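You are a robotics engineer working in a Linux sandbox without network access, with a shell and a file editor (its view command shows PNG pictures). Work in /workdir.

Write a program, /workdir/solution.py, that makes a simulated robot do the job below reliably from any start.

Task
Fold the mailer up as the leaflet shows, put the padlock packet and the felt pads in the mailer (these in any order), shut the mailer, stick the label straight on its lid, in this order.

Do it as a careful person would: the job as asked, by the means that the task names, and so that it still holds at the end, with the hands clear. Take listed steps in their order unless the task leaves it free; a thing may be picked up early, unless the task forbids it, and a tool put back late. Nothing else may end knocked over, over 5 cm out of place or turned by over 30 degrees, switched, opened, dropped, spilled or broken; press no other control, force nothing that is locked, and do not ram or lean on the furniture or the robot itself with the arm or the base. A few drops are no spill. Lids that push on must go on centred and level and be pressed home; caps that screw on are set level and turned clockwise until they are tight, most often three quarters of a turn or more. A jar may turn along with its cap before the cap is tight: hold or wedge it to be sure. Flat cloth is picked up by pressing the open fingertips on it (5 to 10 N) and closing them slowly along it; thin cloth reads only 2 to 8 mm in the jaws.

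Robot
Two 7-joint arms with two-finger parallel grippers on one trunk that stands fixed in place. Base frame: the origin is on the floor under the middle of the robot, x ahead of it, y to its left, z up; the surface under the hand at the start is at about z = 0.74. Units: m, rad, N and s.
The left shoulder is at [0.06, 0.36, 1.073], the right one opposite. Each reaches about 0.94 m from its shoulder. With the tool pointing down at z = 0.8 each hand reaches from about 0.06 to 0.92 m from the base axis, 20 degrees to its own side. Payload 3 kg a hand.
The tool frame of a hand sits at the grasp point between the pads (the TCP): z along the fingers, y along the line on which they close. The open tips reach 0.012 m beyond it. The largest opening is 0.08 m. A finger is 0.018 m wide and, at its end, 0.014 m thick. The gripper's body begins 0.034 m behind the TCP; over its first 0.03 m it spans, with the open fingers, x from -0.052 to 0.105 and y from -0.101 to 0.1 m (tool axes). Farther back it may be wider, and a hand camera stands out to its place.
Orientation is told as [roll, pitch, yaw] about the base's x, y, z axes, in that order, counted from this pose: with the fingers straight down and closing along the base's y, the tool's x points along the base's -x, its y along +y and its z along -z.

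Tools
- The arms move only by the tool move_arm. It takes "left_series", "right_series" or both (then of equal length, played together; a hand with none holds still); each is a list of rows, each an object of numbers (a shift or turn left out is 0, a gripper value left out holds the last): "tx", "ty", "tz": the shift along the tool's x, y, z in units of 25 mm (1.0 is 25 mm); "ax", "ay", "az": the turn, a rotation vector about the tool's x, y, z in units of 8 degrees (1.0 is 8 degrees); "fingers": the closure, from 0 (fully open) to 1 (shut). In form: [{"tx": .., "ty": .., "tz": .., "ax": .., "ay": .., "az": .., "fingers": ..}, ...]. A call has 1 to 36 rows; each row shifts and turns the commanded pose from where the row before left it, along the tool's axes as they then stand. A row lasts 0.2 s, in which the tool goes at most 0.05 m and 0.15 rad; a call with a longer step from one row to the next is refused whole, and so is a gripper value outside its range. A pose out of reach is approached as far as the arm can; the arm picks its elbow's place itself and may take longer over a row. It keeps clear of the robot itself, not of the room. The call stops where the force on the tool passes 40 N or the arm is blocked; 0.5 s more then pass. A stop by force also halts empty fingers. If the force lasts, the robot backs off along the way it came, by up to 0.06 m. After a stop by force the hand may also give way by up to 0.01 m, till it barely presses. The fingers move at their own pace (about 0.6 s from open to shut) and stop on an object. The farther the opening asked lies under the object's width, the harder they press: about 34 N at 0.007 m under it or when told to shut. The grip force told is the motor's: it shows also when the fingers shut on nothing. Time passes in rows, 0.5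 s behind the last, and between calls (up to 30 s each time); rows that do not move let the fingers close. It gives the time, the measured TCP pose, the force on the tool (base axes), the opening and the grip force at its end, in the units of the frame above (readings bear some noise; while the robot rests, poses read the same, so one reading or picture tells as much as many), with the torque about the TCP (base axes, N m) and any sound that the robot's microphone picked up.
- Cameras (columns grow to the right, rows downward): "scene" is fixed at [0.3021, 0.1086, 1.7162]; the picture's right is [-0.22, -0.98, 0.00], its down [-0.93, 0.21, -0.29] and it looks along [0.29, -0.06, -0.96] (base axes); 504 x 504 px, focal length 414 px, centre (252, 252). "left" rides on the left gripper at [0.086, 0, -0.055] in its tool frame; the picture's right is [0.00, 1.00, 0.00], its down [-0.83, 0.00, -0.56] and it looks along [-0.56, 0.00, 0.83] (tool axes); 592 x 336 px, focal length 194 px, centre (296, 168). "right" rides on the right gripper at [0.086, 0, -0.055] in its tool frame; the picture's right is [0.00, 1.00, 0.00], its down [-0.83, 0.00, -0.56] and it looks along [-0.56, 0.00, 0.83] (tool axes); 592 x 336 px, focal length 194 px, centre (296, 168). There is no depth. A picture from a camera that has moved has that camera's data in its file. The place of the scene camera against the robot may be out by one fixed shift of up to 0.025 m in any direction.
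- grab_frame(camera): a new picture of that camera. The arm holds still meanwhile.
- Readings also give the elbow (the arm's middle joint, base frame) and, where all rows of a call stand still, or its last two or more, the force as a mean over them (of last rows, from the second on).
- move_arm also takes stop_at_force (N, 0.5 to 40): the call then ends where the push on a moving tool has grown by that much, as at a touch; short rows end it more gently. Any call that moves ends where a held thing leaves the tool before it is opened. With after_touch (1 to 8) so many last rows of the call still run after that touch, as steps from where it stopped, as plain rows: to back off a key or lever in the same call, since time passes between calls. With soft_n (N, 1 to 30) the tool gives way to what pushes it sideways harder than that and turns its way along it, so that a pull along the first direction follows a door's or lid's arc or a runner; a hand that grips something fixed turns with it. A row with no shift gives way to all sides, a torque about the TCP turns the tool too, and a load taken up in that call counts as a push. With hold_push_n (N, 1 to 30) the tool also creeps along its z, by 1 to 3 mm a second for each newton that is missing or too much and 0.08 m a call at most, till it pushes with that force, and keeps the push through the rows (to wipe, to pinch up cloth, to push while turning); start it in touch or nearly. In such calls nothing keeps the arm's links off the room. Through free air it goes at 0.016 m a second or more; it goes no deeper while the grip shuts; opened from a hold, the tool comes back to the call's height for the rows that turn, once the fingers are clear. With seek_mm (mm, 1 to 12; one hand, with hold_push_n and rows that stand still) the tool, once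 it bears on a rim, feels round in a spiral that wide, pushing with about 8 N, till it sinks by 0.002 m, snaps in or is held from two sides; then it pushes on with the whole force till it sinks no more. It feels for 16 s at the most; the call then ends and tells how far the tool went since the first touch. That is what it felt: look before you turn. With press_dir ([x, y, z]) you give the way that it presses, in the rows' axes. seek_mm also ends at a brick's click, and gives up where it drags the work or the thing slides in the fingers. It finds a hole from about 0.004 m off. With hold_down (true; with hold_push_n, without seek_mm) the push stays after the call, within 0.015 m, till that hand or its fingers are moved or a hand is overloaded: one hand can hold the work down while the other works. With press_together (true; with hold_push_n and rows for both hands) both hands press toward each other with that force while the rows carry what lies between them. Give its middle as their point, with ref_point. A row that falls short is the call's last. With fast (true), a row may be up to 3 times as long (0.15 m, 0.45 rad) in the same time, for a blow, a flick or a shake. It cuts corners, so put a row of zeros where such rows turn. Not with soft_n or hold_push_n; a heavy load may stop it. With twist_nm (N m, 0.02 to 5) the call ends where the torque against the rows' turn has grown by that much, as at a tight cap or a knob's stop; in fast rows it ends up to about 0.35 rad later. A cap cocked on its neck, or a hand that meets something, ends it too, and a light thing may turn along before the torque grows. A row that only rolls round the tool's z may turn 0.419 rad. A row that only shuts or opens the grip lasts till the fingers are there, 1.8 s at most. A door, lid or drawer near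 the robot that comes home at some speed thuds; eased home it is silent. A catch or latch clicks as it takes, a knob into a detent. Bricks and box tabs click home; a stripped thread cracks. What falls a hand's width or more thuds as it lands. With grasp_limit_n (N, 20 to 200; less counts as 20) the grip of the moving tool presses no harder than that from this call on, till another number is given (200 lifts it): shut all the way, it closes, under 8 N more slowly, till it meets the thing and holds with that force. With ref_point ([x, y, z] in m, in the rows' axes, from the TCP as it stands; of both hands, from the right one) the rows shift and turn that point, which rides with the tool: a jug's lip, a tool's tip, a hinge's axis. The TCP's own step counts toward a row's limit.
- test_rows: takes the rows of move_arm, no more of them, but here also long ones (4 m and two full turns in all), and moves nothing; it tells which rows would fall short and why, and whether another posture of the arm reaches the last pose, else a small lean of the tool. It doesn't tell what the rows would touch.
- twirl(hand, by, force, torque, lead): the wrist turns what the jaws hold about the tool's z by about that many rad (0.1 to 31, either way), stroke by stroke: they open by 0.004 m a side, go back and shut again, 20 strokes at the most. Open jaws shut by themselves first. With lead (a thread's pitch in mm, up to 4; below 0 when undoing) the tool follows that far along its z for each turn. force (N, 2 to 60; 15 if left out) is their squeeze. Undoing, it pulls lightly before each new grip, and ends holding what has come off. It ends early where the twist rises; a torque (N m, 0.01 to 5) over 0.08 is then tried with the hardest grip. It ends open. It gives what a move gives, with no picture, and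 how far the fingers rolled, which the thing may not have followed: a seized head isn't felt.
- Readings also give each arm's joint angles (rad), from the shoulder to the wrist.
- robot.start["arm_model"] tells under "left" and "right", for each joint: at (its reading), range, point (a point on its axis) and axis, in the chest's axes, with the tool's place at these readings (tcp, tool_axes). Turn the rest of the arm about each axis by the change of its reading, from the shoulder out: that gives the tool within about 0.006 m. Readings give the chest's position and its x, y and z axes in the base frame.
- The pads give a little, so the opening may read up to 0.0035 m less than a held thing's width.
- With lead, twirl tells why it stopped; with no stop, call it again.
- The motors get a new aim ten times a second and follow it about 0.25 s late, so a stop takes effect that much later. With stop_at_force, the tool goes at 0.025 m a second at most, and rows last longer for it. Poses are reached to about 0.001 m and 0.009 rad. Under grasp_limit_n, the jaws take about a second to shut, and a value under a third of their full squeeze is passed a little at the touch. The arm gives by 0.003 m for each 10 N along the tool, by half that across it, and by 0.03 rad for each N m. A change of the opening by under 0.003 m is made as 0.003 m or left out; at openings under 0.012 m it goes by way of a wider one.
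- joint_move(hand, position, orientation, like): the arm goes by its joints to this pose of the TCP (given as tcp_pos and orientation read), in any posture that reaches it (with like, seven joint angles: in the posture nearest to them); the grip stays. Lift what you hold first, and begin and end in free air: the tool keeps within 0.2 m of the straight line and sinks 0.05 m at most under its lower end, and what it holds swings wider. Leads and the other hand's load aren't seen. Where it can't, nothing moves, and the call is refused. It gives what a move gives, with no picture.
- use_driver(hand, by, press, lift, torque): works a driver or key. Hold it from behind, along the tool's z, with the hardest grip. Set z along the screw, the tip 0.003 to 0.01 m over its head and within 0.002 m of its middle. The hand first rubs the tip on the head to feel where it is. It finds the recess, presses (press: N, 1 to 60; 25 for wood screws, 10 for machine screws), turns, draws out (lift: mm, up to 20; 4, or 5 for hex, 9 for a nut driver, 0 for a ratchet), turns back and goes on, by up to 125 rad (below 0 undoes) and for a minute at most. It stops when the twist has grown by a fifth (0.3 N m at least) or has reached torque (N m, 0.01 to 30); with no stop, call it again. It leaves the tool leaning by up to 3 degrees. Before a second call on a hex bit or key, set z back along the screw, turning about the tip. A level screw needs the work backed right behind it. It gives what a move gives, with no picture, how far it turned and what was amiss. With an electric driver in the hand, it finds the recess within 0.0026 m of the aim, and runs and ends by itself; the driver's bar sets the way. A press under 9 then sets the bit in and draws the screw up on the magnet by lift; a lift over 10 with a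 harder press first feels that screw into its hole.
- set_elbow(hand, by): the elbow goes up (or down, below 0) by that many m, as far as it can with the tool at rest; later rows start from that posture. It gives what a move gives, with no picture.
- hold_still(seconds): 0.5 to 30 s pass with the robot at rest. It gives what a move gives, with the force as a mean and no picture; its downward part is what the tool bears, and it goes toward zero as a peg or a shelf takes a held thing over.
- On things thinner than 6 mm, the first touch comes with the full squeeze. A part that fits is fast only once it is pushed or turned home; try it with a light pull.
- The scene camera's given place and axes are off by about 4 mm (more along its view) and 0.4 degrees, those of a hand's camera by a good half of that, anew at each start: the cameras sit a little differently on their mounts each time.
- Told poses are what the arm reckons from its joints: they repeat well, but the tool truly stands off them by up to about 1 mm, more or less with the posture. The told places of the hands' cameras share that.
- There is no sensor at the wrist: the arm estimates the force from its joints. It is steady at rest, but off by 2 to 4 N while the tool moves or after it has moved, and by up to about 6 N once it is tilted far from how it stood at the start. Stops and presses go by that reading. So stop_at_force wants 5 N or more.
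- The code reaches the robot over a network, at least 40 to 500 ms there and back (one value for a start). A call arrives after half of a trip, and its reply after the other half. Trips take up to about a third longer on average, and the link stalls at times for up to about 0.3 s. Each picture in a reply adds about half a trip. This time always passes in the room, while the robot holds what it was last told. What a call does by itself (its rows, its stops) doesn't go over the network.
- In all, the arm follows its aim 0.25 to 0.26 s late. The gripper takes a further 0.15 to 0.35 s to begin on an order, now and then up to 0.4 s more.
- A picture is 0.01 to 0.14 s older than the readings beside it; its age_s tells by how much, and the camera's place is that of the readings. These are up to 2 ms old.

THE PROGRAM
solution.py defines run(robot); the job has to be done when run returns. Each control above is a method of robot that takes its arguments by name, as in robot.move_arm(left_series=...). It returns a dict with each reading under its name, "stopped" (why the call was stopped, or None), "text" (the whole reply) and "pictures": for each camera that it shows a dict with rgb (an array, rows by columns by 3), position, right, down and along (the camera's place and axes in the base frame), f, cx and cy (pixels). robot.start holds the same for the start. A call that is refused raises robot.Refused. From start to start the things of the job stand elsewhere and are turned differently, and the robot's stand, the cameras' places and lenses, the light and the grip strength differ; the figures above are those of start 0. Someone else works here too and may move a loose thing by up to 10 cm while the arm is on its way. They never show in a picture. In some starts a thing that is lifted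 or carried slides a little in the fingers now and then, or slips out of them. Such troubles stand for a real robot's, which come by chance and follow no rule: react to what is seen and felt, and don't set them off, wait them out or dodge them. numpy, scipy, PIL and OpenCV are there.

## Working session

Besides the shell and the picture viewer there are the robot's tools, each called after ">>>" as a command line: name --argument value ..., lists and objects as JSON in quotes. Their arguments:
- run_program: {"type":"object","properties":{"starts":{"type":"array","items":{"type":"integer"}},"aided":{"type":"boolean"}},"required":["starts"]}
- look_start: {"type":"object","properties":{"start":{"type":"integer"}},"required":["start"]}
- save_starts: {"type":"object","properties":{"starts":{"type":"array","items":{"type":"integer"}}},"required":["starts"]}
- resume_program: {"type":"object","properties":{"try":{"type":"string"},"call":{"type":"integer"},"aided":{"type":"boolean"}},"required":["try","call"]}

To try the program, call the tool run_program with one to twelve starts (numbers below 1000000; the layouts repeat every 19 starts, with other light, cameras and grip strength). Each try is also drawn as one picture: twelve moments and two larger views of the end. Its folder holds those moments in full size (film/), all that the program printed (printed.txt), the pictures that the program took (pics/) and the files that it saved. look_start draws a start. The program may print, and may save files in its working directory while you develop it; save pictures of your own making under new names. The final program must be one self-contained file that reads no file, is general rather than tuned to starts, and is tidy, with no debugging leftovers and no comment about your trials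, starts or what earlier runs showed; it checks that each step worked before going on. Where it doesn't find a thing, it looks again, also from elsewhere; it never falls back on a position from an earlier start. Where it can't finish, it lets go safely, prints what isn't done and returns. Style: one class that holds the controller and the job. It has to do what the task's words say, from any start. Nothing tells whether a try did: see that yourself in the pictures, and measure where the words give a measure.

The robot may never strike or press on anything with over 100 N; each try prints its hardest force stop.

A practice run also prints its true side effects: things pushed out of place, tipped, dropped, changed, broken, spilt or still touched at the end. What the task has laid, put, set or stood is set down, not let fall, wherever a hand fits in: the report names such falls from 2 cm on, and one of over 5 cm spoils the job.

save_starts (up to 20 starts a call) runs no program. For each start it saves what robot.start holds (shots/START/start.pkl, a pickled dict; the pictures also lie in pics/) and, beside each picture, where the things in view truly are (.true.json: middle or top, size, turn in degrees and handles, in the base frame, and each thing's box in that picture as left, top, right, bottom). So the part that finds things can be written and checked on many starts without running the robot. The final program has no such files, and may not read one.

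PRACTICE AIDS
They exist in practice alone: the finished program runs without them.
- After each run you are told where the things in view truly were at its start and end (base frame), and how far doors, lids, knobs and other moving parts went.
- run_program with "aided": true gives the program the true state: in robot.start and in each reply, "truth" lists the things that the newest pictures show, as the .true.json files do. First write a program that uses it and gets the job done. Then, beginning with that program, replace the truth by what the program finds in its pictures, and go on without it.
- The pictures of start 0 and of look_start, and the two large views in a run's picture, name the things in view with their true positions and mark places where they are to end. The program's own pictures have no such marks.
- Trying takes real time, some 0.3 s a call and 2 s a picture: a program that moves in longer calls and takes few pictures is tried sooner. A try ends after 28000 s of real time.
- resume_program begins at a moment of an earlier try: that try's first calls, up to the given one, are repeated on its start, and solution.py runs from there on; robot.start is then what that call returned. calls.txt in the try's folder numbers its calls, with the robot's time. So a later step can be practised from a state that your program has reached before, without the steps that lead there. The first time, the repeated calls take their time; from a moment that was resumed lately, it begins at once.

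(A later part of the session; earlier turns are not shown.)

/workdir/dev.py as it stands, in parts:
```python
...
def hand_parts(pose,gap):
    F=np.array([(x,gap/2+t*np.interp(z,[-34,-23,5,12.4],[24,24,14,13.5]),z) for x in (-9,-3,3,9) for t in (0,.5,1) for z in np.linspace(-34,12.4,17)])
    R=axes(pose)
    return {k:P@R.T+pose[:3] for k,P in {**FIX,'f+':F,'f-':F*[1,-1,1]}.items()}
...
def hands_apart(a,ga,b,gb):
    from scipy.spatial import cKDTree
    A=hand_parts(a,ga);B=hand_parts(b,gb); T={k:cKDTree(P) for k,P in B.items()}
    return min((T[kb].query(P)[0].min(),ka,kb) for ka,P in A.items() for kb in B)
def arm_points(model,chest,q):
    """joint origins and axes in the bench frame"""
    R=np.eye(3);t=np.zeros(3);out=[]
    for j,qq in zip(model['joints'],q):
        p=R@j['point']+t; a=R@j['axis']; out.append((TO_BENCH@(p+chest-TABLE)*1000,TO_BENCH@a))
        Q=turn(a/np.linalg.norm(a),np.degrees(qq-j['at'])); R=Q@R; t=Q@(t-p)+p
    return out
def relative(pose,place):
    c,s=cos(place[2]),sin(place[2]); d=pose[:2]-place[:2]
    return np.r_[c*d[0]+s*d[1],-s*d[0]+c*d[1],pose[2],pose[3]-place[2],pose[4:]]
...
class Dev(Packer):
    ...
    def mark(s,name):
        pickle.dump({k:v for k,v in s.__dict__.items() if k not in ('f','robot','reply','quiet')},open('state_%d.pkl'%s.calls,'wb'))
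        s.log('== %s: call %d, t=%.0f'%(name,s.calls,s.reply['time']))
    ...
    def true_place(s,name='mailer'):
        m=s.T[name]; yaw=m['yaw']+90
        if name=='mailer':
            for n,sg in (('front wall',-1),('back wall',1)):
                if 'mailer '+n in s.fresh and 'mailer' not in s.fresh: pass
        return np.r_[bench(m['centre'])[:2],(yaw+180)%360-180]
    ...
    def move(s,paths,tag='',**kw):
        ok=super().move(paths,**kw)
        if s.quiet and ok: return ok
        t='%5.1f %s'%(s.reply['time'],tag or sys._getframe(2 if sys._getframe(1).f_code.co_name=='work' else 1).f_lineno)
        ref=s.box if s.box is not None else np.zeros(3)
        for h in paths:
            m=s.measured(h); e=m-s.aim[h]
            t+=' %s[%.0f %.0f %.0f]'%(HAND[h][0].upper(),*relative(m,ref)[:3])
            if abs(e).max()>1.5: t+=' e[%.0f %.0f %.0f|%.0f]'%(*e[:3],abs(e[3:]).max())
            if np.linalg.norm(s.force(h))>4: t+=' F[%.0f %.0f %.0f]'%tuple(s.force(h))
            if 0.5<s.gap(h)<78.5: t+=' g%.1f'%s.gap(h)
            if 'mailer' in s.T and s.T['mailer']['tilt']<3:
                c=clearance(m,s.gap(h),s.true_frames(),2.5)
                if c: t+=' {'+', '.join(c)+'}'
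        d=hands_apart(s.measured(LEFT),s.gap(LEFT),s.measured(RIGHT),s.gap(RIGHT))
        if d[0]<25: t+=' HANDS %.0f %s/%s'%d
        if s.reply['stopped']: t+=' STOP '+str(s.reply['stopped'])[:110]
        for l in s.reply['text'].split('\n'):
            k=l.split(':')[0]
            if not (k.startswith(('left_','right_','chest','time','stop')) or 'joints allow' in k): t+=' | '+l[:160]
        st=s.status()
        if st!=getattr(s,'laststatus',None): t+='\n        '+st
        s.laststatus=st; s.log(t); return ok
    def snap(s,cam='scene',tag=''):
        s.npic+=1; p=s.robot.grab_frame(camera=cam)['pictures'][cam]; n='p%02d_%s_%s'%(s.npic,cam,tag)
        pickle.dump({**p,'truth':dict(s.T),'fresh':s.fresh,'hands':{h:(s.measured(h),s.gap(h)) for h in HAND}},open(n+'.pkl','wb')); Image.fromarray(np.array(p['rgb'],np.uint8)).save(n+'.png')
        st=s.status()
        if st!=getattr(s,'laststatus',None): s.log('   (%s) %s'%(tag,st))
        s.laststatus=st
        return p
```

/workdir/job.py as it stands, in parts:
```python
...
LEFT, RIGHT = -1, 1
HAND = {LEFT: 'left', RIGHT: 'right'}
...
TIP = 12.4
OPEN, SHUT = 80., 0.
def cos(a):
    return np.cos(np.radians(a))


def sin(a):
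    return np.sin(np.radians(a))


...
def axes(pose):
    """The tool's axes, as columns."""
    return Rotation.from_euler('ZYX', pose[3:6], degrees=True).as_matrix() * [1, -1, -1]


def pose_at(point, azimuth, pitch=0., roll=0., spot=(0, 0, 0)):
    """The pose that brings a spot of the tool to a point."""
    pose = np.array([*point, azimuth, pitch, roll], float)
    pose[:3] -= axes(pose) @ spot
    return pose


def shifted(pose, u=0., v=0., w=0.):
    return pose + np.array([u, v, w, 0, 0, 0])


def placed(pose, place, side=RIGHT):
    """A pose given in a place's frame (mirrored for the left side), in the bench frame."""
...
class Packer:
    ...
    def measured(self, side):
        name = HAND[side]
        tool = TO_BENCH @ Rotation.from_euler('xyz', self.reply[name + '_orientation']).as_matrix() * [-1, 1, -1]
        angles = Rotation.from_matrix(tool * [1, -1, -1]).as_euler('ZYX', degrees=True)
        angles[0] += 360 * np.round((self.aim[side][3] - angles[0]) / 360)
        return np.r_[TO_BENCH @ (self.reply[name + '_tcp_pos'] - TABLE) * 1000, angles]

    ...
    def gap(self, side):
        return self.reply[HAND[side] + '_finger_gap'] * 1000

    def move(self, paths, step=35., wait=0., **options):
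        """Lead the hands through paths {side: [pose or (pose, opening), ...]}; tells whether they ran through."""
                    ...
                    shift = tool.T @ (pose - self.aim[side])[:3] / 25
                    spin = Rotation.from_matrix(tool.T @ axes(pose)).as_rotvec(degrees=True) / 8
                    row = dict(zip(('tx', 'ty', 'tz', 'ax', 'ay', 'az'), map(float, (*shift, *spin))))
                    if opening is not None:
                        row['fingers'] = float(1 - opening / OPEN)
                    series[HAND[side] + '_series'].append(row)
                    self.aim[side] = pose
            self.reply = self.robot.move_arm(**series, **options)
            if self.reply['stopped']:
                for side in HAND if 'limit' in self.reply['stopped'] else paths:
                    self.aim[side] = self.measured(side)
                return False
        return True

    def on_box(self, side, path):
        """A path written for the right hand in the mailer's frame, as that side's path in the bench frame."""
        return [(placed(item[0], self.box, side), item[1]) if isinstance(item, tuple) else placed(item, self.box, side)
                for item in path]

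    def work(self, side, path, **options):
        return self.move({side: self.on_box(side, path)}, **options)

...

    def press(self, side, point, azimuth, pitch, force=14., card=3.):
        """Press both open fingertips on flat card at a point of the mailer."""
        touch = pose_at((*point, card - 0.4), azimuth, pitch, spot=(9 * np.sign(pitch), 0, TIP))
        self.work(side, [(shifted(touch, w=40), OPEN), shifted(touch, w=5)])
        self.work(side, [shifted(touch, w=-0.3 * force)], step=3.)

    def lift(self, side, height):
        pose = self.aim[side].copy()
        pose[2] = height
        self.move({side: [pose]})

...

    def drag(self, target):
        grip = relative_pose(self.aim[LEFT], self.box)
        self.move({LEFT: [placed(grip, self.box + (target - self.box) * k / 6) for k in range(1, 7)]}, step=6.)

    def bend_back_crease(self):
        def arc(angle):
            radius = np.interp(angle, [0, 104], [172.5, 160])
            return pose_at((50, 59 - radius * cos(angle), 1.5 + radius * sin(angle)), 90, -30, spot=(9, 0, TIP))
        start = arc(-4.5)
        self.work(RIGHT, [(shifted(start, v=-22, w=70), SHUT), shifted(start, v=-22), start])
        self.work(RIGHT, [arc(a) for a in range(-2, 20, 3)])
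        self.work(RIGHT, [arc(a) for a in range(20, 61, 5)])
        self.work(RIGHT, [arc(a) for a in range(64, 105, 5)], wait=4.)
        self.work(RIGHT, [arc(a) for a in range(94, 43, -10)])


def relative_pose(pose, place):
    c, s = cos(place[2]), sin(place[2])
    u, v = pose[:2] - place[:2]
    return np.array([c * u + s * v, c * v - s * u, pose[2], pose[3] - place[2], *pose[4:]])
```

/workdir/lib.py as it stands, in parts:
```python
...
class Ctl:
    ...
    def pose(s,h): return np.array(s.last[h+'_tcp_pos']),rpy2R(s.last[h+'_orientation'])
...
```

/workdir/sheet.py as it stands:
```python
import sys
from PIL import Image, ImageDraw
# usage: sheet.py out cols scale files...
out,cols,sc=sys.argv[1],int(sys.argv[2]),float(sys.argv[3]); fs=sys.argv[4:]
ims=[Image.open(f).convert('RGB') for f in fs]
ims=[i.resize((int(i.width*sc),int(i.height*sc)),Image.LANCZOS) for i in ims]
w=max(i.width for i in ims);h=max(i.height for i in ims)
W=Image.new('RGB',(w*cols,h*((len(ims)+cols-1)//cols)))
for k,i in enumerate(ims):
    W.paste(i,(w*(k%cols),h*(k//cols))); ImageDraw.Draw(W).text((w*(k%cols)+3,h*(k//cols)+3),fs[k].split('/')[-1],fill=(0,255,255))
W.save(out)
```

>>> run_program --starts '[14]' --aided true

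```text
start 14: the program ran to its end; ended at 38 s after 21 calls; force stops 0; side effects: none; picture: runs/016_start14/film.png
truly, at the start (base frame, m): mailer middle [0.485, -0.03, 0.741], turned -91.0 degrees; padlock packet middle [0.571, 0.37, 0.765], turned -161.0 degrees; mailer inside top [0.489, -0.03, 0.743], turned -91.0 degrees; felt pads middle [0.598, 0.274, 0.763], turned -170.0 degrees; address label middle [0.606, -0.434, 0.815], turned -88.0 degrees; mailer left inner wall middle [0.49, 0.169, 0.741], turned to 0.0 degrees (shut 90.0, open 0.0); mailer left wall top middle [0.489, 0.135, 0.741], turned to 0.0 degrees (shut 90.0, open 0.0); order board middle [0.585, 0.322, 0.747], turned -165.0 degrees; mailer left outer wall middle [0.488, 0.1, 0.741], turned to -0.0 degrees (shut 90.0, open 0.0); mailer left back ear middle [0.577, 0.089, 0.741], turned to 0.0 degrees (shut 90.0, open 0.0); mailer right lid wing middle [0.662, -0.145, 0.741], turned to 0.0 degrees (shut 90.0, open 0.0); mailer right back ear middle [0.571, -0.153, 0.741], turned to 0.0 degrees (shut 90.0, open 0.0); mailer right wall top middle [0.481, -0.195, 0.741], turned to 0.0 degrees (shut 90.0, open 0.0); mailer right inner wall middle [0.48, -0.229, 0.741], turned to 0.0 degrees (shut 90.0, open 0.0); mailer left front ear middle [0.399, 0.093, 0.741], turned to -0.0 degrees (shut 90.0, open 0.0); mailer left lid wing middle [0.668, 0.076, 0.741], turned to 0.0 degrees (shut 90.0, open 0.0)
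truly, at the end (base frame, m): mailer middle [0.409, -0.031, 0.763], turned -89.0 degrees; padlock packet middle [0.571, 0.37, 0.765], turned -161.0 degrees; mailer inside top [0.414, -0.031, 0.763], turned -89.0 degrees; felt pads middle [0.598, 0.274, 0.763], turned -170.0 degrees; address label middle [0.606, -0.434, 0.815], turned -88.0 degrees; mailer back wall middle [0.496, -0.03, 0.742], turned to 20.4 degrees (shut 90.0, open 0.0); mailer lid middle [0.585, -0.028, 0.742], turned to 0.5 degrees (shut 90.0, open 0.0); mailer left back ear middle [0.493, 0.092, 0.742], turned to 0.2 degrees (shut 90.0, open 0.0); mailer front wall middle [0.325, -0.032, 0.795], turned to 1.1 degrees (shut 90.0, open 0.0); mailer left lid wing middle [0.584, 0.082, 0.742], turned to 0.2 degrees (shut 90.0, open 0.0); mailer right front ear middle [0.328, -0.153, 0.795], turned to 0.0 degrees (shut 90.0, open 0.0); mailer left outer wall middle [0.408, 0.099, 0.763], turned to 0.2 degrees (shut 90.0, open 0.0); mailer right back ear middle [0.497, -0.151, 0.742], turned to 0.1 degrees (shut 90.0, open 0.0); mailer right lid wing middle [0.587, -0.138, 0.742], turned to 0.1 degrees (shut 90.0, open 0.0); mailer left wall top middle [0.407, 0.134, 0.763], turned to 0.0 degrees (shut 90.0, open 0.0); mailer right outer wall middle [0.411, -0.161, 0.763], turned to 0.1 degrees (shut 90.0, open 0.0)
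truly, parts that move: mailer left inner wall turns from 90 (shut) to 0 (open) degrees: 0 at the start, 0 to 0 on the way, 0 at the end; mailer left wall top turns from 90 (shut) to 0 (open) degrees: 0 at the start, 0 to 0 on the way, 0 at the end; mailer left outer wall turns from 90 (shut) to 0 (open) degrees: -0 at the start, -0 to 0.2 on the way, 0.2 at the end; mailer left back ear turns from 90 (shut) to 0 (open) degrees: 0 at the start, 0 to 0.2 on the way, 0.2 at the end; mailer right lid wing turns from 90 (shut) to 0 (open) degrees: 0 at the start, 0 to 0.1 on the way, 0.1 at the end; mailer right back ear turns from 90 (shut) to 0 (open) degrees: 0 at the start, 0 to 0.1 on the way, 0.1 at the end; mailer right wall top turns from 90 (shut) to 0 (open) degrees: 0 at the start, 0 to 0 on the way, 0 at the end; mailer right inner wall turns from 90 (shut) to 0 (open) degrees: 0 at the start, 0 to 0 on the way, 0 at the end
```

```bash
cd /workdir; ./show 3 0.8
```

```text
/workdir/runs/016_start14/
  5.2 190 L[-328 -90 281] R[272 -80 280]
         box[0 0 1|0] t0
  9.3 181 L[-20 98 24]
 10.7 182 L[-20 97 18] e[0 -0 4|0] F[-1 -2 6] {f+/BW 0, f-/BW 0}
         box[0 0 2|0] t0
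 15.0 196 L[-20 7 18] e[0 0 4|0] F[-0 3 8] {f+/BW 0, f-/BW 0}
         box[4 -73 2|2] t0
 15.9 187 L[-20 5 25] e[-0 -2 -0|0]
         box[4 -74 2|2] t0
 17.4 181 L[-20 97 23]
         box[0 0 2|0] t0
 18.7 182 L[-20 97 18] e[0 -1 4|0] F[-2 -1 7] {f+/BW 0, f-/BW 0}
         box[0 1 2|0] t0
 20.6 196 L[-21 90 18] e[1 1 4|0] F[-0 3 9] {f+/BW 0, f-/BW 0}
         box[-2 -6 1|0] t0
 21.5 187 L[-22 88 25]
         box[-3 -7 2|0] t0
 22.8 181 L[-20 96 24]
         box[0 0 2|0] t0
 24.1 182 L[-20 96 18] e[0 -2 3|0] F[-2 -2 8] {f+/BW 0, f-/BW 0}
== held: call 12, t=24
 25.1 13 L[-20 96 18] e[0 -2 5|0] F[-3 -4 12] {f+/BW 0, f-/BW 0}
 28.6 203 R[51 -127 -6] {f+/table -21, f+/FW 1, f-/table -21, f-/FW 1}
         box[1 2 2|0] t0
 31.0 204 R[51 -117 63]
        BW=17 LID=2 FW=5 box[1 5 22|0] t19
 33.5 205 R[50 -38 151]
        BW=58 FW=4 box[2 31 52|0] t59
 34.6 206 R[50 -25 157] e[2 -108 -6|0] | right hand out of reach, approached as far as the arm can: row 2 (row 2: the arm would meet the other arm; short by 0.011 m and 0.0 rad)
        BW=63 FW=4 box[2 35 55|0] t64
 36.5 207 R[51 -183 119] e[3 -108 -5|0]
        BW=20 box[1 6 23|0] t21
 38.0 187 L[-21 96 60] e[-0 -2 -0|0]
        BW=20 box[1 5 23|0] t21
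== standing: call 21, t=38
```

```bash
cd /workdir; ls runs/016_start14/film runs/016_start14/pics; python3 sheet.py v/a.png 2 1.3 $(ls runs/016_start14/film/*.png | tail -5 | head -2)
```

```text
runs/016_start14/film:
00_0s.png
01_5s.png
02_5s.png
03_11s.png
04_16s.png
05_22s.png
06_22s.png
07_29s.png
08_35s.png
09_37s.png
10_38s.png
11_38s.png

runs/016_start14/pics:
000_left.json
000_left.png
000_right.json
000_right.png
000_scene.json
000_scene.png
003_scene.json
003_scene.png
025_scene.json
025_scene.png
027_scene.json
027_scene.png
```

View /workdir/v/a.png

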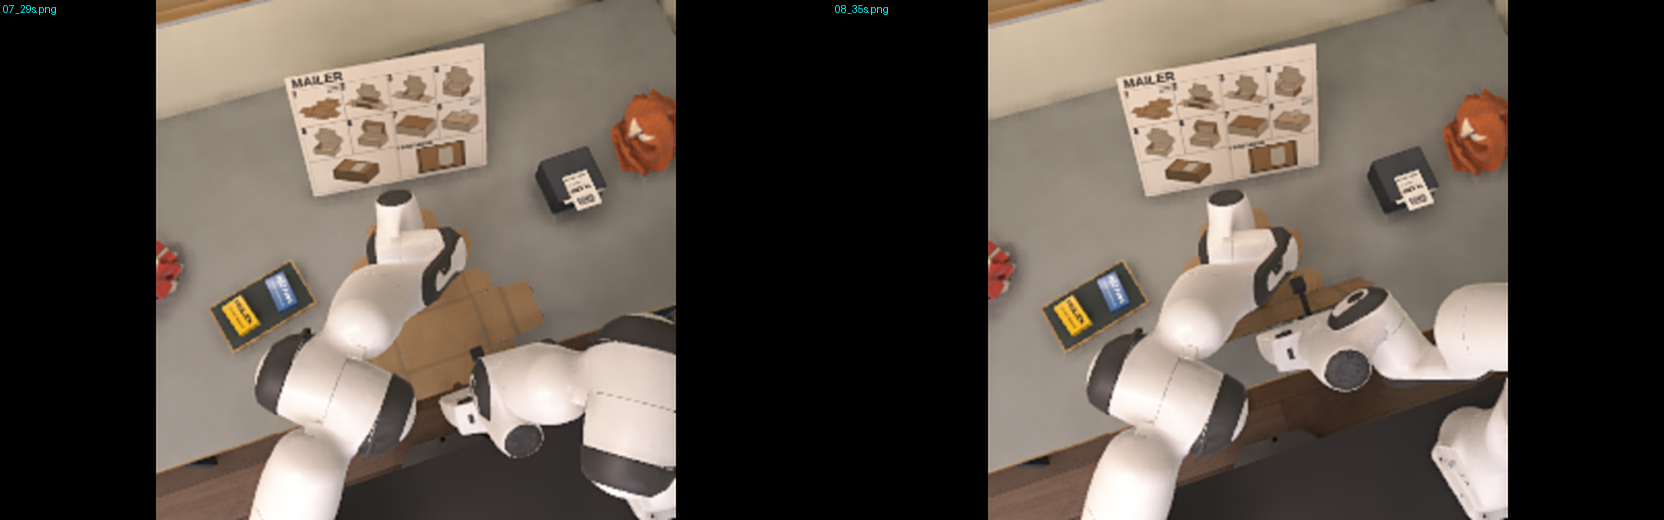

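```bash
cd /workdir; python3 - <<'E'
import re
s=open('dev.py').read()
s=s.replace("for j,qq in zip(model['joints'],q):\n        p=R@j['point']+t; a=R@j['axis'];","for P,A,at,qq in zip(model['point'],model['axis'],model['at'],q):\n        p=R@P+t; a=R@A;").replace("qq-j['at']","qq-at")
s=s.replace("def relative(pose,place):",'''def arm_spheres(model,chest,q,pose,gap):
    J=arm_points(model,chest,q); S=[]
    def cap(n,a,b,r): S.extend((n,*(a+(b-a)*t),r) for t in np.linspace(0,1,8))
    el,a4=J[3]; wr,a6=J[5]; a5=J[4][1]; z=axes(pose)[:,2]
    cap('elbow',el-60*a4,el+60*a4,60); cap('upper',J[1][0],J[2][0],60); cap('fore',wr-330*a5,wr-200*a5,58)
    cap('plate',wr-200*a5-50*a6,wr-85*a6,38); cap('l6',wr-80*a6,wr+20*a6,50); cap('l7',pose[:3]-125*z,pose[:3]-270*z,46)
    for k,P in hand_parts(pose,gap).items():
        if k!='link7': S.extend((k,*p,0) for p in P[::7])
    return [x[0] for x in S],np.array([x[1:] for x in S])
def arms_apart(A,B):
    D=np.linalg.norm(A[1][:,None,:3]-B[1][None,:,:3],axis=2)-A[1][:,None,3]-B[1][None,:,3]
    i,j=np.unravel_index(D.argmin(),D.shape); return D.min(),A[0][i],B[0][j]
def relative(pose,place):''')
s=s.replace("""        d=hands_apart(s.measured(LEFT),s.gap(LEFT),s.measured(RIGHT),s.gap(RIGHT))
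        if d[0]<25: t+=' HANDS %.0f %s/%s'%d
""","""        d=arms_apart(*[arm_spheres(s.model[HAND[h]],np.array(s.reply['chest position']),s.reply[HAND[h]+'_joint angles'],s.measured(h),s.gap(h)) for h in HAND])
        if d[0]<50: t+=' ARMS %.0f %s/%s'%d
        for h in paths:
            q=np.array(s.reply[HAND[h]+'_joint angles']); r=np.array(s.model[HAND[h]]['range']); m=np.minimum(q-r[:,0],r[:,1]-q)
            if m.min()<0.15: t+=' LIM %s q%d=%.2f'%(HAND[h][0],m.argmin()+1,q[m.argmin()])
""")
open('dev.py','w').write(s)
s=open('job.py').read()
s=s.replace("""            if self.reply['stopped']:
""","""            if 'out of reach' in self.reply['text']:
                for side in paths:
                    self.aim[side] = self.measured(side)
                return False
            if self.reply['stopped']:
""")
s=s[:s.index("    def bend_back_crease")]+'''    def bend_back_crease(self):
        def arc(angle):
            radius = np.interp(angle, [-3, 5, 30, 100], [175.5, 173, 168, 163])
            pitch = np.interp(angle, [-3, 15, 60, 100], [20, 35, 45, 60])
            return pose_at((70, 59 - radius * cos(angle), 1.5 + radius * sin(angle)), -90, pitch, spot=(-9, 0, TIP))
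        start = arc(-3.4)
        self.work(RIGHT, [(shifted(start, v=-18, w=70), SHUT), shifted(start, v=-18), start])
        self.work(RIGHT, [arc(a) for a in range(-2, 20, 3)])
        self.work(RIGHT, [arc(a) for a in range(20, 61, 5)])
        self.work(RIGHT, [arc(a) for a in range(65, 81, 5)])
        self.work(RIGHT, [arc(a) for a in range(85, 101, 5)], wait=4.)
        self.work(RIGHT, [arc(a) for a in range(90, 43, -10)])


'''+s[s.index("def relative_pose"):]
s=s.replace("touch = pose_at((*point, card - 0.4)","touch = pose_at((*point, card - 1.2)")
open('job.py','w').write(s)
E
cat > solution.py <<'E'
import sys; sys.path.insert(0,'/workdir')
from dev import *
def run(robot):
    c=Dev(robot,edge=306); c.box=c.true_place()
    c.move({LEFT:[np.array([-300,400,280,-270,0,0.])],RIGHT:[np.array([300,400,280,-90,0,0.])]}); c.snap()
    target=np.array([c.box[0],c.edge+121.7-25,0])
    c.quiet=True
    c.press(LEFT,(0,100),90,28,force=10)
    c.drag(c.box+(target-c.box)*1.17); c.lift(LEFT,25); c.box=c.true_place(); c.quiet=False
    c.press(LEFT,(45,100),90,28,force=15)
    c.mark('held')
    c.bend_back_crease(); c.snap()
    c.lift(LEFT,60); c.snap()
    c.mark('standing')
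E
```

```text
(no output)
```

>>> run_program --starts '[14]' --aided true

```text
start 14: the program ran to its end; ended at 38 s after 17 calls; force stops 0; side effects: none; picture: runs/017_start14/film.png
truly, at the start (base frame, m): mailer middle [0.485, -0.03, 0.741], turned -91.0 degrees; padlock packet middle [0.571, 0.37, 0.765], turned -161.0 degrees; mailer inside top [0.489, -0.03, 0.743], turned -91.0 degrees; felt pads middle [0.598, 0.274, 0.763], turned -170.0 degrees; address label middle [0.606, -0.434, 0.815], turned -88.0 degrees; mailer left inner wall middle [0.49, 0.169, 0.741], turned to 0.0 degrees (shut 90.0, open 0.0); mailer left wall top middle [0.489, 0.135, 0.741], turned to 0.0 degrees (shut 90.0, open 0.0); order board middle [0.585, 0.322, 0.747], turned -165.0 degrees; mailer left outer wall middle [0.488, 0.1, 0.741], turned to -0.0 degrees (shut 90.0, open 0.0); mailer left back ear middle [0.577, 0.089, 0.741], turned to 0.0 degrees (shut 90.0, open 0.0); mailer right lid wing middle [0.662, -0.145, 0.741], turned to 0.0 degrees (shut 90.0, open 0.0); mailer right back ear middle [0.571, -0.153, 0.741], turned to 0.0 degrees (shut 90.0, open 0.0); mailer right wall top middle [0.481, -0.195, 0.741], turned to 0.0 degrees (shut 90.0, open 0.0); mailer right inner wall middle [0.48, -0.229, 0.741], turned to 0.0 degrees (shut 90.0, open 0.0); mailer left front ear middle [0.399, 0.093, 0.741], turned to -0.0 degrees (shut 90.0, open 0.0); mailer left lid wing middle [0.668, 0.076, 0.741], turned to 0.0 degrees (shut 90.0, open 0.0)
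truly, at the end (base frame, m): mailer middle [0.427, -0.032, 0.787], turned -90.0 degrees; padlock packet middle [0.571, 0.37, 0.765], turned -161.0 degrees; mailer inside top [0.431, -0.032, 0.785], turned -90.0 degrees; felt pads middle [0.598, 0.274, 0.763], turned -170.0 degrees; address label middle [0.606, -0.434, 0.815], turned -88.0 degrees; mailer right front ear middle [0.37, -0.154, 0.854], turned to 0.1 degrees (shut 90.0, open 0.0); mailer front wall middle [0.369, -0.032, 0.855], turned to 1.4 degrees (shut 90.0, open 0.0); mailer back wall middle [0.498, -0.032, 0.742], turned to 48.6 degrees (shut 90.0, open 0.0); mailer left back ear middle [0.496, 0.089, 0.742], turned to 0.1 degrees (shut 90.0, open 0.0); mailer lid middle [0.586, -0.032, 0.742], turned to 0.5 degrees (shut 90.0, open 0.0); mailer left outer wall middle [0.427, 0.098, 0.787], turned to 0.1 degrees (shut 90.0, open 0.0); mailer left lid wing middle [0.587, 0.078, 0.742], turned to 0.2 degrees (shut 90.0, open 0.0); mailer right outer wall middle [0.428, -0.162, 0.787], turned to 0.1 degrees (shut 90.0, open 0.0); mailer left wall top middle [0.427, 0.133, 0.787], turned to 0.0 degrees (shut 90.0, open 0.0); mailer right wall top middle [0.428, -0.197, 0.787], turned to 0.0 degrees (shut 90.0, open 0.0); mailer left front ear middle [0.369, 0.089, 0.854], turned to 0.0 degrees (shut 90.0, open 0.0)
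truly, parts that move: mailer left inner wall turns from 90 (shut) to 0 (open) degrees: 0 at the start, 0 to 0 on the way, 0 at the end; mailer left wall top turns from 90 (shut) to 0 (open) degrees: 0 at the start, 0 to 0 on the way, 0 at the end; mailer left outer wall turns from 90 (shut) to 0 (open) degrees: -0 at the start, -0 to 0.3 on the way, 0.1 at the end; mailer left back ear turns from 90 (shut) to 0 (open) degrees: 0 at the start, 0 to 0.1 on the way, 0.1 at the end; mailer right lid wing turns from 90 (shut) to 0 (open) degrees: 0 at the start, 0 to 0.2 on the way, 0.2 at the end; mailer right back ear turns from 90 (shut) to 0 (open) degrees: 0 at the start, 0 to 0.1 on the way, 0.1 at the end; mailer right wall top turns from 90 (shut) to 0 (open) degrees: 0 at the start, 0 to 0 on the way, 0 at the end; mailer right inner wall turns from 90 (shut) to 0 (open) degrees: 0 at the start, 0 to 0 on the way, 0 at the end
```

```bash
cd /workdir; ./show 3 0.8
```

```text
/workdir/runs/017_start14/
  5.2 5 L[-328 -90 281] R[272 -82 280]
         box[0 0 1|0] t0
 16.9 185 L[-45 98 23]
         box[0 0 2|0] t0
 18.4 186 L[-45 99 18] e[0 1 5|0] F[-3 -4 12] {f+/BW 0, f-/BW 0, f-/lBE 0}
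         box[1 0 2|0] t0
== held: call 8, t=18
 22.5 208 R[69 -131 -0] e[-1 -2 -0|0] {f+/table -15, f+/FW 0, f-/table -15, f-/FW 0} LIM r q3=2.81
 24.8 209 R[70 -118 62] e[0 -2 0|0] LIM r q4=2.93
        BW=16 LID=2 FW=5 box[2 5 21|1] t18
 27.3 210 R[70 -40 148] LIM r q4=2.90
        BW=57 FW=5 box[2 30 52|1] t57
 28.8 211 R[70 14 164]
        BW=77 FW=4 box[1 49 59|1] t77
 34.2 212 R[70 71 161] e[0 -2 0|0] ARMS 18 l6/block LIM r q6=-0.57
        BW=98 FW=4 box[1 69 60|1] t98
 35.9 213 R[70 -64 133] LIM r q4=2.93
        BW=49 box[2 23 47|1] t50
 37.4 191 L[-45 98 61]
        BW=49 box[2 22 47|1] t49
== standing: call 17, t=37
```

```bash
cd /workdir; python3 - <<'E'
s=open('job.py').read()
s=s[:s.index("    def drag(self")]+'''    def drag(self, side, target):
        grip = relative_pose(self.aim[side], self.box)
        self.move({side: [placed(grip, self.box + (target - self.box) * k / 6) for k in range(1, 7)]}, step=6.)

    def bend_back_crease(self):
        """With the back wall held down, raise the base by the overhanging front wall."""
        def arc(angle):
            radius = np.interp(angle, [-3, 5, 30], [175.5, 173, 169])
            pitch = np.interp(angle, [-3, 15, 60], [20, 32, 42])
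            return pose_at((40, 59 - radius * cos(angle), 1.5 + radius * sin(angle)), -90, pitch, spot=(-9, 0, TIP))
        start = arc(-3.4)
        self.work(LEFT, [(shifted(start, v=-18, w=70), SHUT), shifted(start, v=-18), start]
                  + [arc(a) for a in range(-2, 20, 3)])
        self.work(LEFT, [arc(a) for a in range(20, 81, 6)], wait=3.)
        self.work(LEFT, [arc(a) for a in range(70, 29, -10)] + [shifted(arc(30), v=-25)])

    def tip_onto_base(self):
        def arc(angle):
            return pose_at((30, 59 - 102 * cos(angle), 3 + 102 * sin(angle)), -90, 0, spot=(9, 0, TIP))
        self.move({RIGHT: self.on_box(RIGHT, [pose_at((60, 130, 150), 90, 28), pose_at((250, 150, 260), 90, 10)])})
        self.work(LEFT, [pose_at((30, -125, 160), -90, 10), (shifted(arc(55), w=70), OPEN), arc(55)])
        self.work(LEFT, [arc(a) for a in range(50, 9, -5)], step=6.)

    def fold_back_wall(self):
        def arc(angle, radius, pitch):
            return pose_at((45, 59 + radius * cos(angle) + 1.5 * sin(angle), 1.5 + radius * sin(angle) - 1.5 * cos(angle)),
                           90, pitch, spot=(-9, 0, TIP))
        self.work(RIGHT, [(shifted(arc(25, 262, 20), w=130), SHUT), arc(25, 255, 20), arc(25, 222, 30)])
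        self.work(RIGHT, [arc(a, 222, np.interp(a, [25, 60], [30, 45])) for a in range(30, 86, 5)])
        self.work(RIGHT, [arc(88, 150, 45), arc(90, 54, 45)])
        self.work(RIGHT, [arc(a, 53, np.interp(a, [90, 150], [45, 28])) for a in range(100, 131, 10)])
        self.work(RIGHT, [arc(a, 53, np.interp(a, [90, 150], [45, 28])) for a in range(135, 146, 5)])
        self.work(RIGHT, [arc(a, 53, np.interp(a, [90, 150], [45, 28])) for a in range(148, 155, 3)], wait=6.)
        self.work(RIGHT, [arc(a, 53, np.interp(a, [90, 150], [45, 28])) for a in range(140, 89, -10)] + [shifted(arc(90, 53, 45), v=70, w=30)])


'''+s[s.index("def relative_pose"):]
s=s.replace("[(shifted(touch, w=40), OPEN), shifted(touch, w=5)]","[(shifted(touch, w=hover), OPEN), shifted(touch, w=5)]").replace("force=14., card=3.)","force=14., card=3., hover=40.)")
open('job.py','w').write(s)
E
cat > solution.py <<'E'
import sys; sys.path.insert(0,'/workdir')
from dev import *
def run(robot):
    c=Dev(robot,edge=306); c.box=c.true_place()
    c.move({LEFT:[np.array([-300,400,280,-90,0,0.])],RIGHT:[np.array([300,400,280,90,0,0.])]}); c.snap()
    target=np.array([60,c.edge+121.7-25,0])
    c.quiet=True
    c.press(RIGHT,(0,100),90,28,force=10)
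    c.drag(RIGHT,c.box+(target-c.box)*1.17); c.lift(RIGHT,25); c.box=c.true_place(); c.quiet=False
    c.press(RIGHT,(45,95),90,28,force=15)
    c.mark('held')
    c.bend_back_crease(); c.snap()
    c.tip_onto_base(); c.snap()
    c.press(LEFT,(30,-45),-90,28,force=15,hover=12)
    c.mark('front held')
    c.fold_back_wall(); c.snap()
    c.mark('back wall')
E
```

```text
(no output)
```

>>> run_program --starts '[14]' --aided true

```text
start 14: the program ran to its end; ended at 69 s after 26 calls; force stops 1, the hardest at 40 N; side effects: order is still touched; order flap is still touched; picture: runs/018_start14/film.png
truly, at the start (base frame, m): mailer middle [0.485, -0.03, 0.741], turned -91.0 degrees; padlock packet middle [0.571, 0.37, 0.765], turned -161.0 degrees; mailer inside top [0.489, -0.03, 0.743], turned -91.0 degrees; felt pads middle [0.598, 0.274, 0.763], turned -170.0 degrees; address label middle [0.606, -0.434, 0.815], turned -88.0 degrees; mailer left inner wall middle [0.49, 0.169, 0.741], turned to 0.0 degrees (shut 90.0, open 0.0); mailer left wall top middle [0.489, 0.135, 0.741], turned to 0.0 degrees (shut 90.0, open 0.0); order board middle [0.585, 0.322, 0.747], turned -165.0 degrees; mailer left outer wall middle [0.488, 0.1, 0.741], turned to -0.0 degrees (shut 90.0, open 0.0); mailer left back ear middle [0.577, 0.089, 0.741], turned to 0.0 degrees (shut 90.0, open 0.0); mailer right lid wing middle [0.662, -0.145, 0.741], turned to 0.0 degrees (shut 90.0, open 0.0); mailer right back ear middle [0.571, -0.153, 0.741], turned to 0.0 degrees (shut 90.0, open 0.0); mailer right wall top middle [0.481, -0.195, 0.741], turned to 0.0 degrees (shut 90.0, open 0.0); mailer right inner wall middle [0.48, -0.229, 0.741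], turned to 0.0 degrees (shut 90.0, open 0.0); mailer left front ear middle [0.399, 0.093, 0.741], turned to -0.0 degrees (shut 90.0, open 0.0); mailer left lid wing middle [0.668, 0.076, 0.741], turned to 0.0 degrees (shut 90.0, open 0.0)
truly, at the end (base frame, m): mailer middle [0.34, -0.042, 0.741], turned -104.0 degrees; padlock packet middle [0.571, 0.37, 0.765], turned -161.0 degrees; felt pads middle [0.598, 0.274, 0.763], turned -170.0 degrees; address label middle [0.606, -0.434, 0.815], turned -88.0 degrees; mailer tuck flap middle [0.534, -0.09, 0.891], turned to 1.3 degrees (shut 90.0, open 0.0); mailer back wall middle [0.421, -0.062, 0.763], turned to 41.6 degrees (shut 90.0, open 0.0); mailer lid middle [0.48, -0.077, 0.827], turned to 7.3 degrees (shut 90.0, open 0.0); mailer left outer wall middle [0.371, 0.084, 0.742], turned to 0.0 degrees (shut 90.0, open 0.0); mailer front wall middle [0.253, -0.021, 0.742], turned to 0.7 degrees (shut 90.0, open 0.0); mailer left back ear middle [0.448, 0.056, 0.762], turned to 0.2 degrees (shut 90.0, open 0.0); mailer right lid wing middle [0.454, -0.184, 0.827], turned to 0.2 degrees (shut 90.0, open 0.0); mailer left lid wing middle [0.507, 0.031, 0.827], turned to 0.1 degrees (shut 90.0, open 0.0); mailer left wall top middle [0.379, 0.118, 0.742], turned to 0.0 degrees (shut 90.0, open 0.0); mailer left front ear middle [0.282, 0.096, 0.742], turned to 0.2 degrees (shut 90.0, open 0.0); mailer right outer wall middle [0.309, -0.169, 0.742], turned to 0.0 degrees (shut 90.0, open 0.0); mailer right back ear middle [0.391, -0.179, 0.762], turned to 0.0 degrees (shut 90.0, open 0.0)
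truly, parts that move: mailer left inner wall turns from 90 (shut) to 0 (open) degrees: 0 at the start, 0 to 0 on the way, 0 at the end; mailer left wall top turns from 90 (shut) to 0 (open) degrees: 0 at the start, 0 to 0 on the way, 0 at the end; mailer left outer wall turns from 90 (shut) to 0 (open) degrees: -0 at the start, -0 to 0.1 on the way, 0 at the end; mailer left back ear turns from 90 (shut) to 0 (open) degrees: 0 at the start, 0 to 0.2 on the way, 0.2 at the end; mailer right lid wing turns from 90 (shut) to 0 (open) degrees: 0 at the start, 0 to 0.2 on the way, 0.2 at the end; mailer right back ear turns from 90 (shut) to 0 (open) degrees: 0 at the start, 0 to 0.1 on the way, 0 at the end; mailer right wall top turns from 90 (shut) to 0 (open) degrees: 0 at the start, 0 to 0 on the way, -0 at the end; mailer right inner wall turns from 90 (shut) to 0 (open) degrees: 0 at the start, 0 to 0 on the way, -0 at the end
```

```bash
cd /workdir; ./show 3 0.8
```

```text
/workdir/runs/018_start14/
  5.2 5 L[-328 -90 280] R[271 -81 280]
         box[0 0 1|0] t0
 16.6 185 R[45 93 23]
         box[0 0 2|0] t0
 18.1 186 R[45 93 18] e[-0 -0 5|0] F[4 -7 18] {f+/BW 0, f+/rBE 0, f-/BW 0}
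== held: call 8, t=18
 23.7 209 L[-41 -116 64] F[-2 -4 2]
        BW=19 FW=6 box[-1 6 21|0] t19
 29.6 211 L[-40 15 172] ARMS 27 fore/body
        BW=78 FW=5 box[-2 50 59|-1] t78
 31.5 212 L[-40 -126 91]
        BW=37 box[-1 15 38|0] t37
 35.0 217 R[250 150 260]
        BW=36 box[-1 14 37|0] t37
 38.0 218 L[-31 10 99]
 42.3 219 L[-30 -32 34]
        BW=35 box[-1 1 1|0] t0
 45.6 185 L[-31 -42 23]
 47.1 186 L[-30 -42 18] e[0 1 5|0] F[-4 -2 13] {f+/table 2, f+/base 0, f-/table 2, f-/base 0}
== front held: call 18, t=47
 50.8 225 R[44 274 101]
 53.9 226 R[45 94 224] {f+/TF 0, f-/TF 0}
        BW=80 LID=7 box[-1 1 2|0] t0
 56.0 227 R[45 77 66] STOP stopped in row 6 (right hand): the force on the tool passed its limit at 40 N (the readings are from after the
        BW=77 LID=6 FW=3 box[-1 -8 4|-2] t3
 57.5 228 R[44 40 49] {block/LID 0}
        BW=82 LID=11 box[-5 -41 2|-8] t0
 58.8 229 R[45 30 41] ARMS 44 block/body
        BW=79 LID=14 box[-7 -61 2|-11] t0
 66.1 230 R[44 25 33] {block/LID 2} ARMS 40 block/body | the right forearm leant on something, up to 6 N
        BW=82 LID=16 box[-7 -62 2|-11] t0
 68.6 231 R[44 145 88] {block/TF 0}
        BW=42 LID=7 box[-8 -63 1|-11] t0
== back wall: call 26, t=69
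```

```bash
cd /workdir; python3 - <<'E'
s=open('job.py').read()
a=s.index("        self.work(RIGHT, [arc(88, 150, 45)"); b=s.index("def relative_pose")
s=s[:a]+'''        self.work(RIGHT, [arc(88, 150, 45), arc(92, 82, 45)])
        self.work(RIGHT, [arc(a, 78, np.interp(a, [90, 150], [45, 28])) for a in range(100, 131, 10)])
        self.work(RIGHT, [arc(a, 76, np.interp(a, [90, 150], [45, 28])) for a in range(135, 146, 5)])
        self.work(RIGHT, [arc(a, 76, np.interp(a, [90, 150], [45, 28])) for a in range(148, 152, 3)], wait=6.)
        self.work(RIGHT, [arc(a, 80, np.interp(a, [90, 150], [45, 28])) for a in range(140, 89, -10)] + [shifted(arc(90, 80, 45), v=70, w=30)])


'''+s[b:]
open('job.py','w').write(s)
E
cat > solution.py <<'E'
import sys; sys.path.insert(0,'/workdir')
from dev import *
def run(robot):
    c=Dev(robot,resume=('018_start14',18))
    c.fold_back_wall(); c.snap()
    c.mark('back wall')
E
grep -c . runs/018_start14/calls.txt; sed -n 17,20p runs/018_start14/calls.txt
```

```text
26
17 45.6 s move_arm
18 47.1 s move_arm
19 50.8 s move_arm
20 53.9 s move_arm
```

>>> resume_program --try "018_start14" --call 18 --aided true

```text
start 14: the program ran to its end; ended at 68 s after 8 calls; force stops 0; side effects: order is still touched; picture: runs/019_start14/film.png
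truly, at the start (base frame, m): mailer middle [0.485, -0.03, 0.741], turned -91.0 degrees; padlock packet middle [0.571, 0.37, 0.765], turned -161.0 degrees; mailer inside top [0.489, -0.03, 0.743], turned -91.0 degrees; felt pads middle [0.598, 0.274, 0.763], turned -170.0 degrees; address label middle [0.606, -0.434, 0.815], turned -88.0 degrees; mailer left inner wall middle [0.49, 0.169, 0.741], turned to 0.0 degrees (shut 90.0, open 0.0); mailer left wall top middle [0.489, 0.135, 0.741], turned to 0.0 degrees (shut 90.0, open 0.0); order board middle [0.585, 0.322, 0.747], turned -165.0 degrees; mailer left outer wall middle [0.488, 0.1, 0.741], turned to -0.0 degrees (shut 90.0, open 0.0); mailer left back ear middle [0.577, 0.089, 0.741], turned to 0.0 degrees (shut 90.0, open 0.0); mailer right lid wing middle [0.662, -0.145, 0.741], turned to 0.0 degrees (shut 90.0, open 0.0); mailer right back ear middle [0.571, -0.153, 0.741], turned to 0.0 degrees (shut 90.0, open 0.0); mailer right wall top middle [0.481, -0.195, 0.741], turned to 0.0 degrees (shut 90.0, open 0.0); mailer right inner wall middle [0.48, -0.229, 0.741], turned to 0.0 degrees (shut 90.0, open 0.0); mailer left front ear middle [0.399, 0.093, 0.741], turned to -0.0 degrees (shut 90.0, open 0.0); mailer left lid wing middle [0.668, 0.076, 0.741], turned to 0.0 degrees (shut 90.0, open 0.0)
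truly, at the end (base frame, m): mailer middle [0.402, -0.053, 0.741], turned -94.0 degrees; padlock packet middle [0.571, 0.37, 0.765], turned -161.0 degrees; mailer inside top [0.406, -0.054, 0.743], turned -94.0 degrees; felt pads middle [0.598, 0.274, 0.763], turned -170.0 degrees; address label middle [0.606, -0.434, 0.815], turned -88.0 degrees; mailer front wall middle [0.312, -0.046, 0.742], turned to 1.3 degrees (shut 90.0, open 0.0); mailer lid middle [0.487, -0.06, 0.858], turned to -12.4 degrees (shut 90.0, open 0.0); mailer right lid wing middle [0.479, -0.17, 0.859], turned to 0.2 degrees (shut 90.0, open 0.0); mailer tuck flap middle [0.516, -0.062, 0.938], turned to -1.3 degrees (shut 90.0, open 0.0); mailer left front ear middle [0.322, 0.074, 0.742], turned to 0.1 degrees (shut 90.0, open 0.0); mailer back wall middle [0.464, -0.058, 0.773], turned to 82.9 degrees (shut 90.0, open 0.0); mailer left outer wall middle [0.412, 0.076, 0.742], turned to 0.1 degrees (shut 90.0, open 0.0); mailer right back ear middle [0.461, -0.179, 0.771], turned to -13.5 degrees (shut 90.0, open 0.0); mailer left wall top middle [0.415, 0.111, 0.742], turned to -0.0 degrees (shut 90.0, open 0.0); mailer left back ear middle [0.48, 0.061, 0.771], turned to -13.5 degrees (shut 90.0, open 0.0); mailer right front ear middle [0.303, -0.167, 0.742], turned to 0.0 degrees (shut 90.0, open 0.0)
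truly, parts that move: mailer left inner wall turns from 90 (shut) to 0 (open) degrees: 0 at the start, 0 to 0 on the way, 0 at the end; mailer left wall top turns from 90 (shut) to 0 (open) degrees: 0 at the start, 0 to 0 on the way, -0 at the end; mailer left outer wall turns from 90 (shut) to 0 (open) degrees: -0 at the start, -0 to 0.2 on the way, 0.1 at the end; mailer left back ear turns from 90 (shut) to 0 (open) degrees: 0 at the start, -29.8 to 0.2 on the way, -13.5 at the end; mailer right lid wing turns from 90 (shut) to 0 (open) degrees: 0 at the start, 0 to 0.2 on the way, 0.2 at the end; mailer right back ear turns from 90 (shut) to 0 (open) degrees: 0 at the start, -29.8 to 0.1 on the way, -13.5 at the end; mailer right wall top turns from 90 (shut) to 0 (open) degrees: 0 at the start, 0 to 0 on the way, -0 at the end; mailer right inner wall turns from 90 (shut) to 0 (open) degrees: 0 at the start, 0 to 0 on the way, -0 at the end
```

```bash
cd /workdir; ./show 3 0.8
```

```text
/workdir/runs/019_start14/
 50.7 225 R[45 274 101]
 53.8 226 R[45 94 226] {f+/TF 0, f-/TF 0}
        BW=80 LID=7 box[-1 1 1|0] t0
 55.5 227 R[45 72 86] {f+/LID 0, f-/LID 0}
        BW=92 LID=4 box[-1 1 1|0] t0
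 57.0 228 R[46 25 68] {f+/LID 0, f-/LID 0}
        BW=129 LID=-3 box[0 0 2|-1] t0
 58.3 229 R[45 17 60] e[0 6 7|0] F[4 12 16] {f+/LID 0, f-/LID 0} ARMS 38 block/body
        lBE=-10 rBE=-10 BW=141 LID=-19 box[0 0 1|-1] t0
 65.5 230 R[45 13 55] e[0 6 8|0] F[4 12 20] {f+/LID 0, f-/LID 0} ARMS 31 block/body
        lBE=-30 rBE=-30 BW=148 LID=-31 box[0 0 1|-1] t0
 68.0 231 R[44 145 115]
        lBE=-14 rBE=-14 BW=83 LID=-12 box[0 -1 1|-1] t0
== back wall: call 26, t=68
```

```bash
cd /workdir; python3 - <<'E'
s=open('job.py').read()
a=s.index("    def bend_back_crease"); b=s.index("def relative_pose")
s=s[:a]+'''    @staticmethod
    def on_front_wall(angle, radius, pitch, u):
        """Shut fingertips against the outside of the front wall."""
        return pose_at((u, -59 - radius * cos(angle) - 1.5 * sin(angle), 1.5 + radius * sin(angle) - 1.5 * cos(angle)),
                       -90, pitch, spot=(-9, 0, TIP))

    def bend_front_crease(self):
        def arc(angle):
            return self.on_front_wall(angle, np.interp(angle, [-9, 10, 40], [58, 55, 50]),
                                      np.interp(angle, [-9, 30], [20, 30]), 30)
        start = arc(-9)
        self.work(LEFT, [(shifted(start, v=-18, w=70), SHUT), shifted(start, v=-18), start]
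                  + [arc(a) for a in range(-5, 81, 5)], wait=2.)
        self.work(LEFT, [arc(a) for a in range(70, 29, -10)] + [shifted(arc(30), v=-10)])

    def bend_back_crease(self):
        """With the back wall held down, raise the base by the front wall."""
        def arc(angle):
            radius = np.interp(angle, [8, 25], [160, 146])
            return pose_at((40, 59 - radius * cos(angle), 1.5 + radius * sin(angle)), -90,
                           np.interp(angle, [8, 40], [30, 42]), spot=(-9, 0, TIP))
        self.work(LEFT, [arc(a) for a in range(8, 45, 4)])
        self.work(LEFT, [arc(a) for a in range(50, 93, 6)], wait=3.)
        self.work(LEFT, [arc(a) for a in range(84, 43, -10)] + [shifted(arc(44), v=-35)])

    def tip_onto_base(self):
        def arc(angle):
            return pose_at((30, 59 - 90 * cos(angle), 3 + 90 * sin(angle)), -90, 0, spot=(9, 0, TIP))
        self.work(RIGHT, [pose_at((60, 130, 150), 90, 28), pose_at((250, 150, 260), 90, 10)])
        self.work(LEFT, [pose_at((30, -95, 185), -90, 10), (pose_at((30, 25, 180), -90, 0), OPEN), arc(62)])
        self.work(LEFT, [arc(a) for a in range(55, 9, -5)], step=6.)

    def fold_back_wall(self):
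        def arc(angle, radius, pitch=None):
            pitch = np.interp(angle, [25, 60, 90, 150], [30, 45, 45, 28]) if pitch is None else pitch
            return pose_at((45, 59 + radius * cos(angle) + 1.5 * sin(angle), 1.5 + radius * sin(angle) - 1.5 * cos(angle)),
                           90, pitch, spot=(-9, 0, TIP))
        self.work(RIGHT, [(shifted(arc(22, 262, 20), w=130), SHUT), arc(22, 255, 20), arc(22, 222)])
        self.work(RIGHT, [arc(a, 222) for a in range(25, 86, 5)] + [arc(88, 150), arc(92, 82)]
                  + [arc(a, 78) for a in range(100, 131, 10)])
        self.work(RIGHT, [arc(a, 76) for a in (135, 140, 144, 148, 151)], wait=6.)
        self.work(RIGHT, [arc(a, 80) for a in range(140, 89, -10)] + [shifted(arc(90, 80), v=70, w=30)])

    def fold_front_wall(self):
        hold = pose_at((140, 22, 1.8), 90, 0, spot=(0, 0, TIP))
        self.move({RIGHT: self.on_box(RIGHT, [pose_at((260, 150, 130), 90, 20), (shifted(hold, u=90, w=60), OPEN),
                                              shifted(hold, u=50, w=8), shifted(hold, w=6)]),
                   LEFT: self.on_box(LEFT, [pose_at((30, -20, 40), -90, 10), pose_at((30, -30, 110), -90, 10),
                                            (pose_at((10, -135, 100), -90, 20), SHUT)])})
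        self.work(RIGHT, [shifted(hold, w=-4.5)], step=3.)

        def arc(angle):
            return self.on_front_wall(angle, 51, np.interp(angle, [30, 60], [30, 35]), -10)
        self.work(LEFT, [shifted(arc(30), v=-25), arc(30)] + [arc(a) for a in range(40, 91, 10)])
        self.work(LEFT, [arc(a) for a in range(100, 131, 10)])
        self.work(LEFT, [arc(a) for a in range(135, 156, 5)], wait=6.)
        self.work(LEFT, [arc(a) for a in range(140, 69, -10)] + [shifted(arc(70), v=-15, w=40)])


'''+s[b:]
open('job.py','w').write(s)
E
cat > solution.py <<'E'
import sys; sys.path.insert(0,'/workdir')
from dev import *
def run(robot):
    c=Dev(robot,edge=306); c.box=c.true_place()
    c.move({LEFT:[np.array([-300,400,280,-90,0,0.])],RIGHT:[np.array([300,400,280,90,0,0.])]}); c.snap()
    target=np.array([60,c.edge+121.7-25,0])
    c.quiet=True
    c.press(RIGHT,(0,20),90,28,force=10)
    c.drag(RIGHT,c.box+(target-c.box)*1.17); c.lift(RIGHT,25); c.box=c.true_place(); c.quiet=False
    c.press(RIGHT,(30,15),90,28,force=14,hover=6)
    c.mark('held')
    c.bend_front_crease(); c.lift(RIGHT,25); c.box=c.true_place()
    c.press(RIGHT,(45,95),90,28,force=14,hover=6)
    c.bend_back_crease(); c.snap()
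    c.tip_onto_base(); c.snap(); c.box=c.true_place()
    c.press(LEFT,(30,-40),-90,26,force=15,hover=12)
    c.mark('front held')
    c.fold_back_wall(); c.snap(); c.box=c.true_place()
    c.mark('back wall')
    c.fold_front_wall(); c.snap()
    c.mark('front wall')
E
```

```text
(no output)
```

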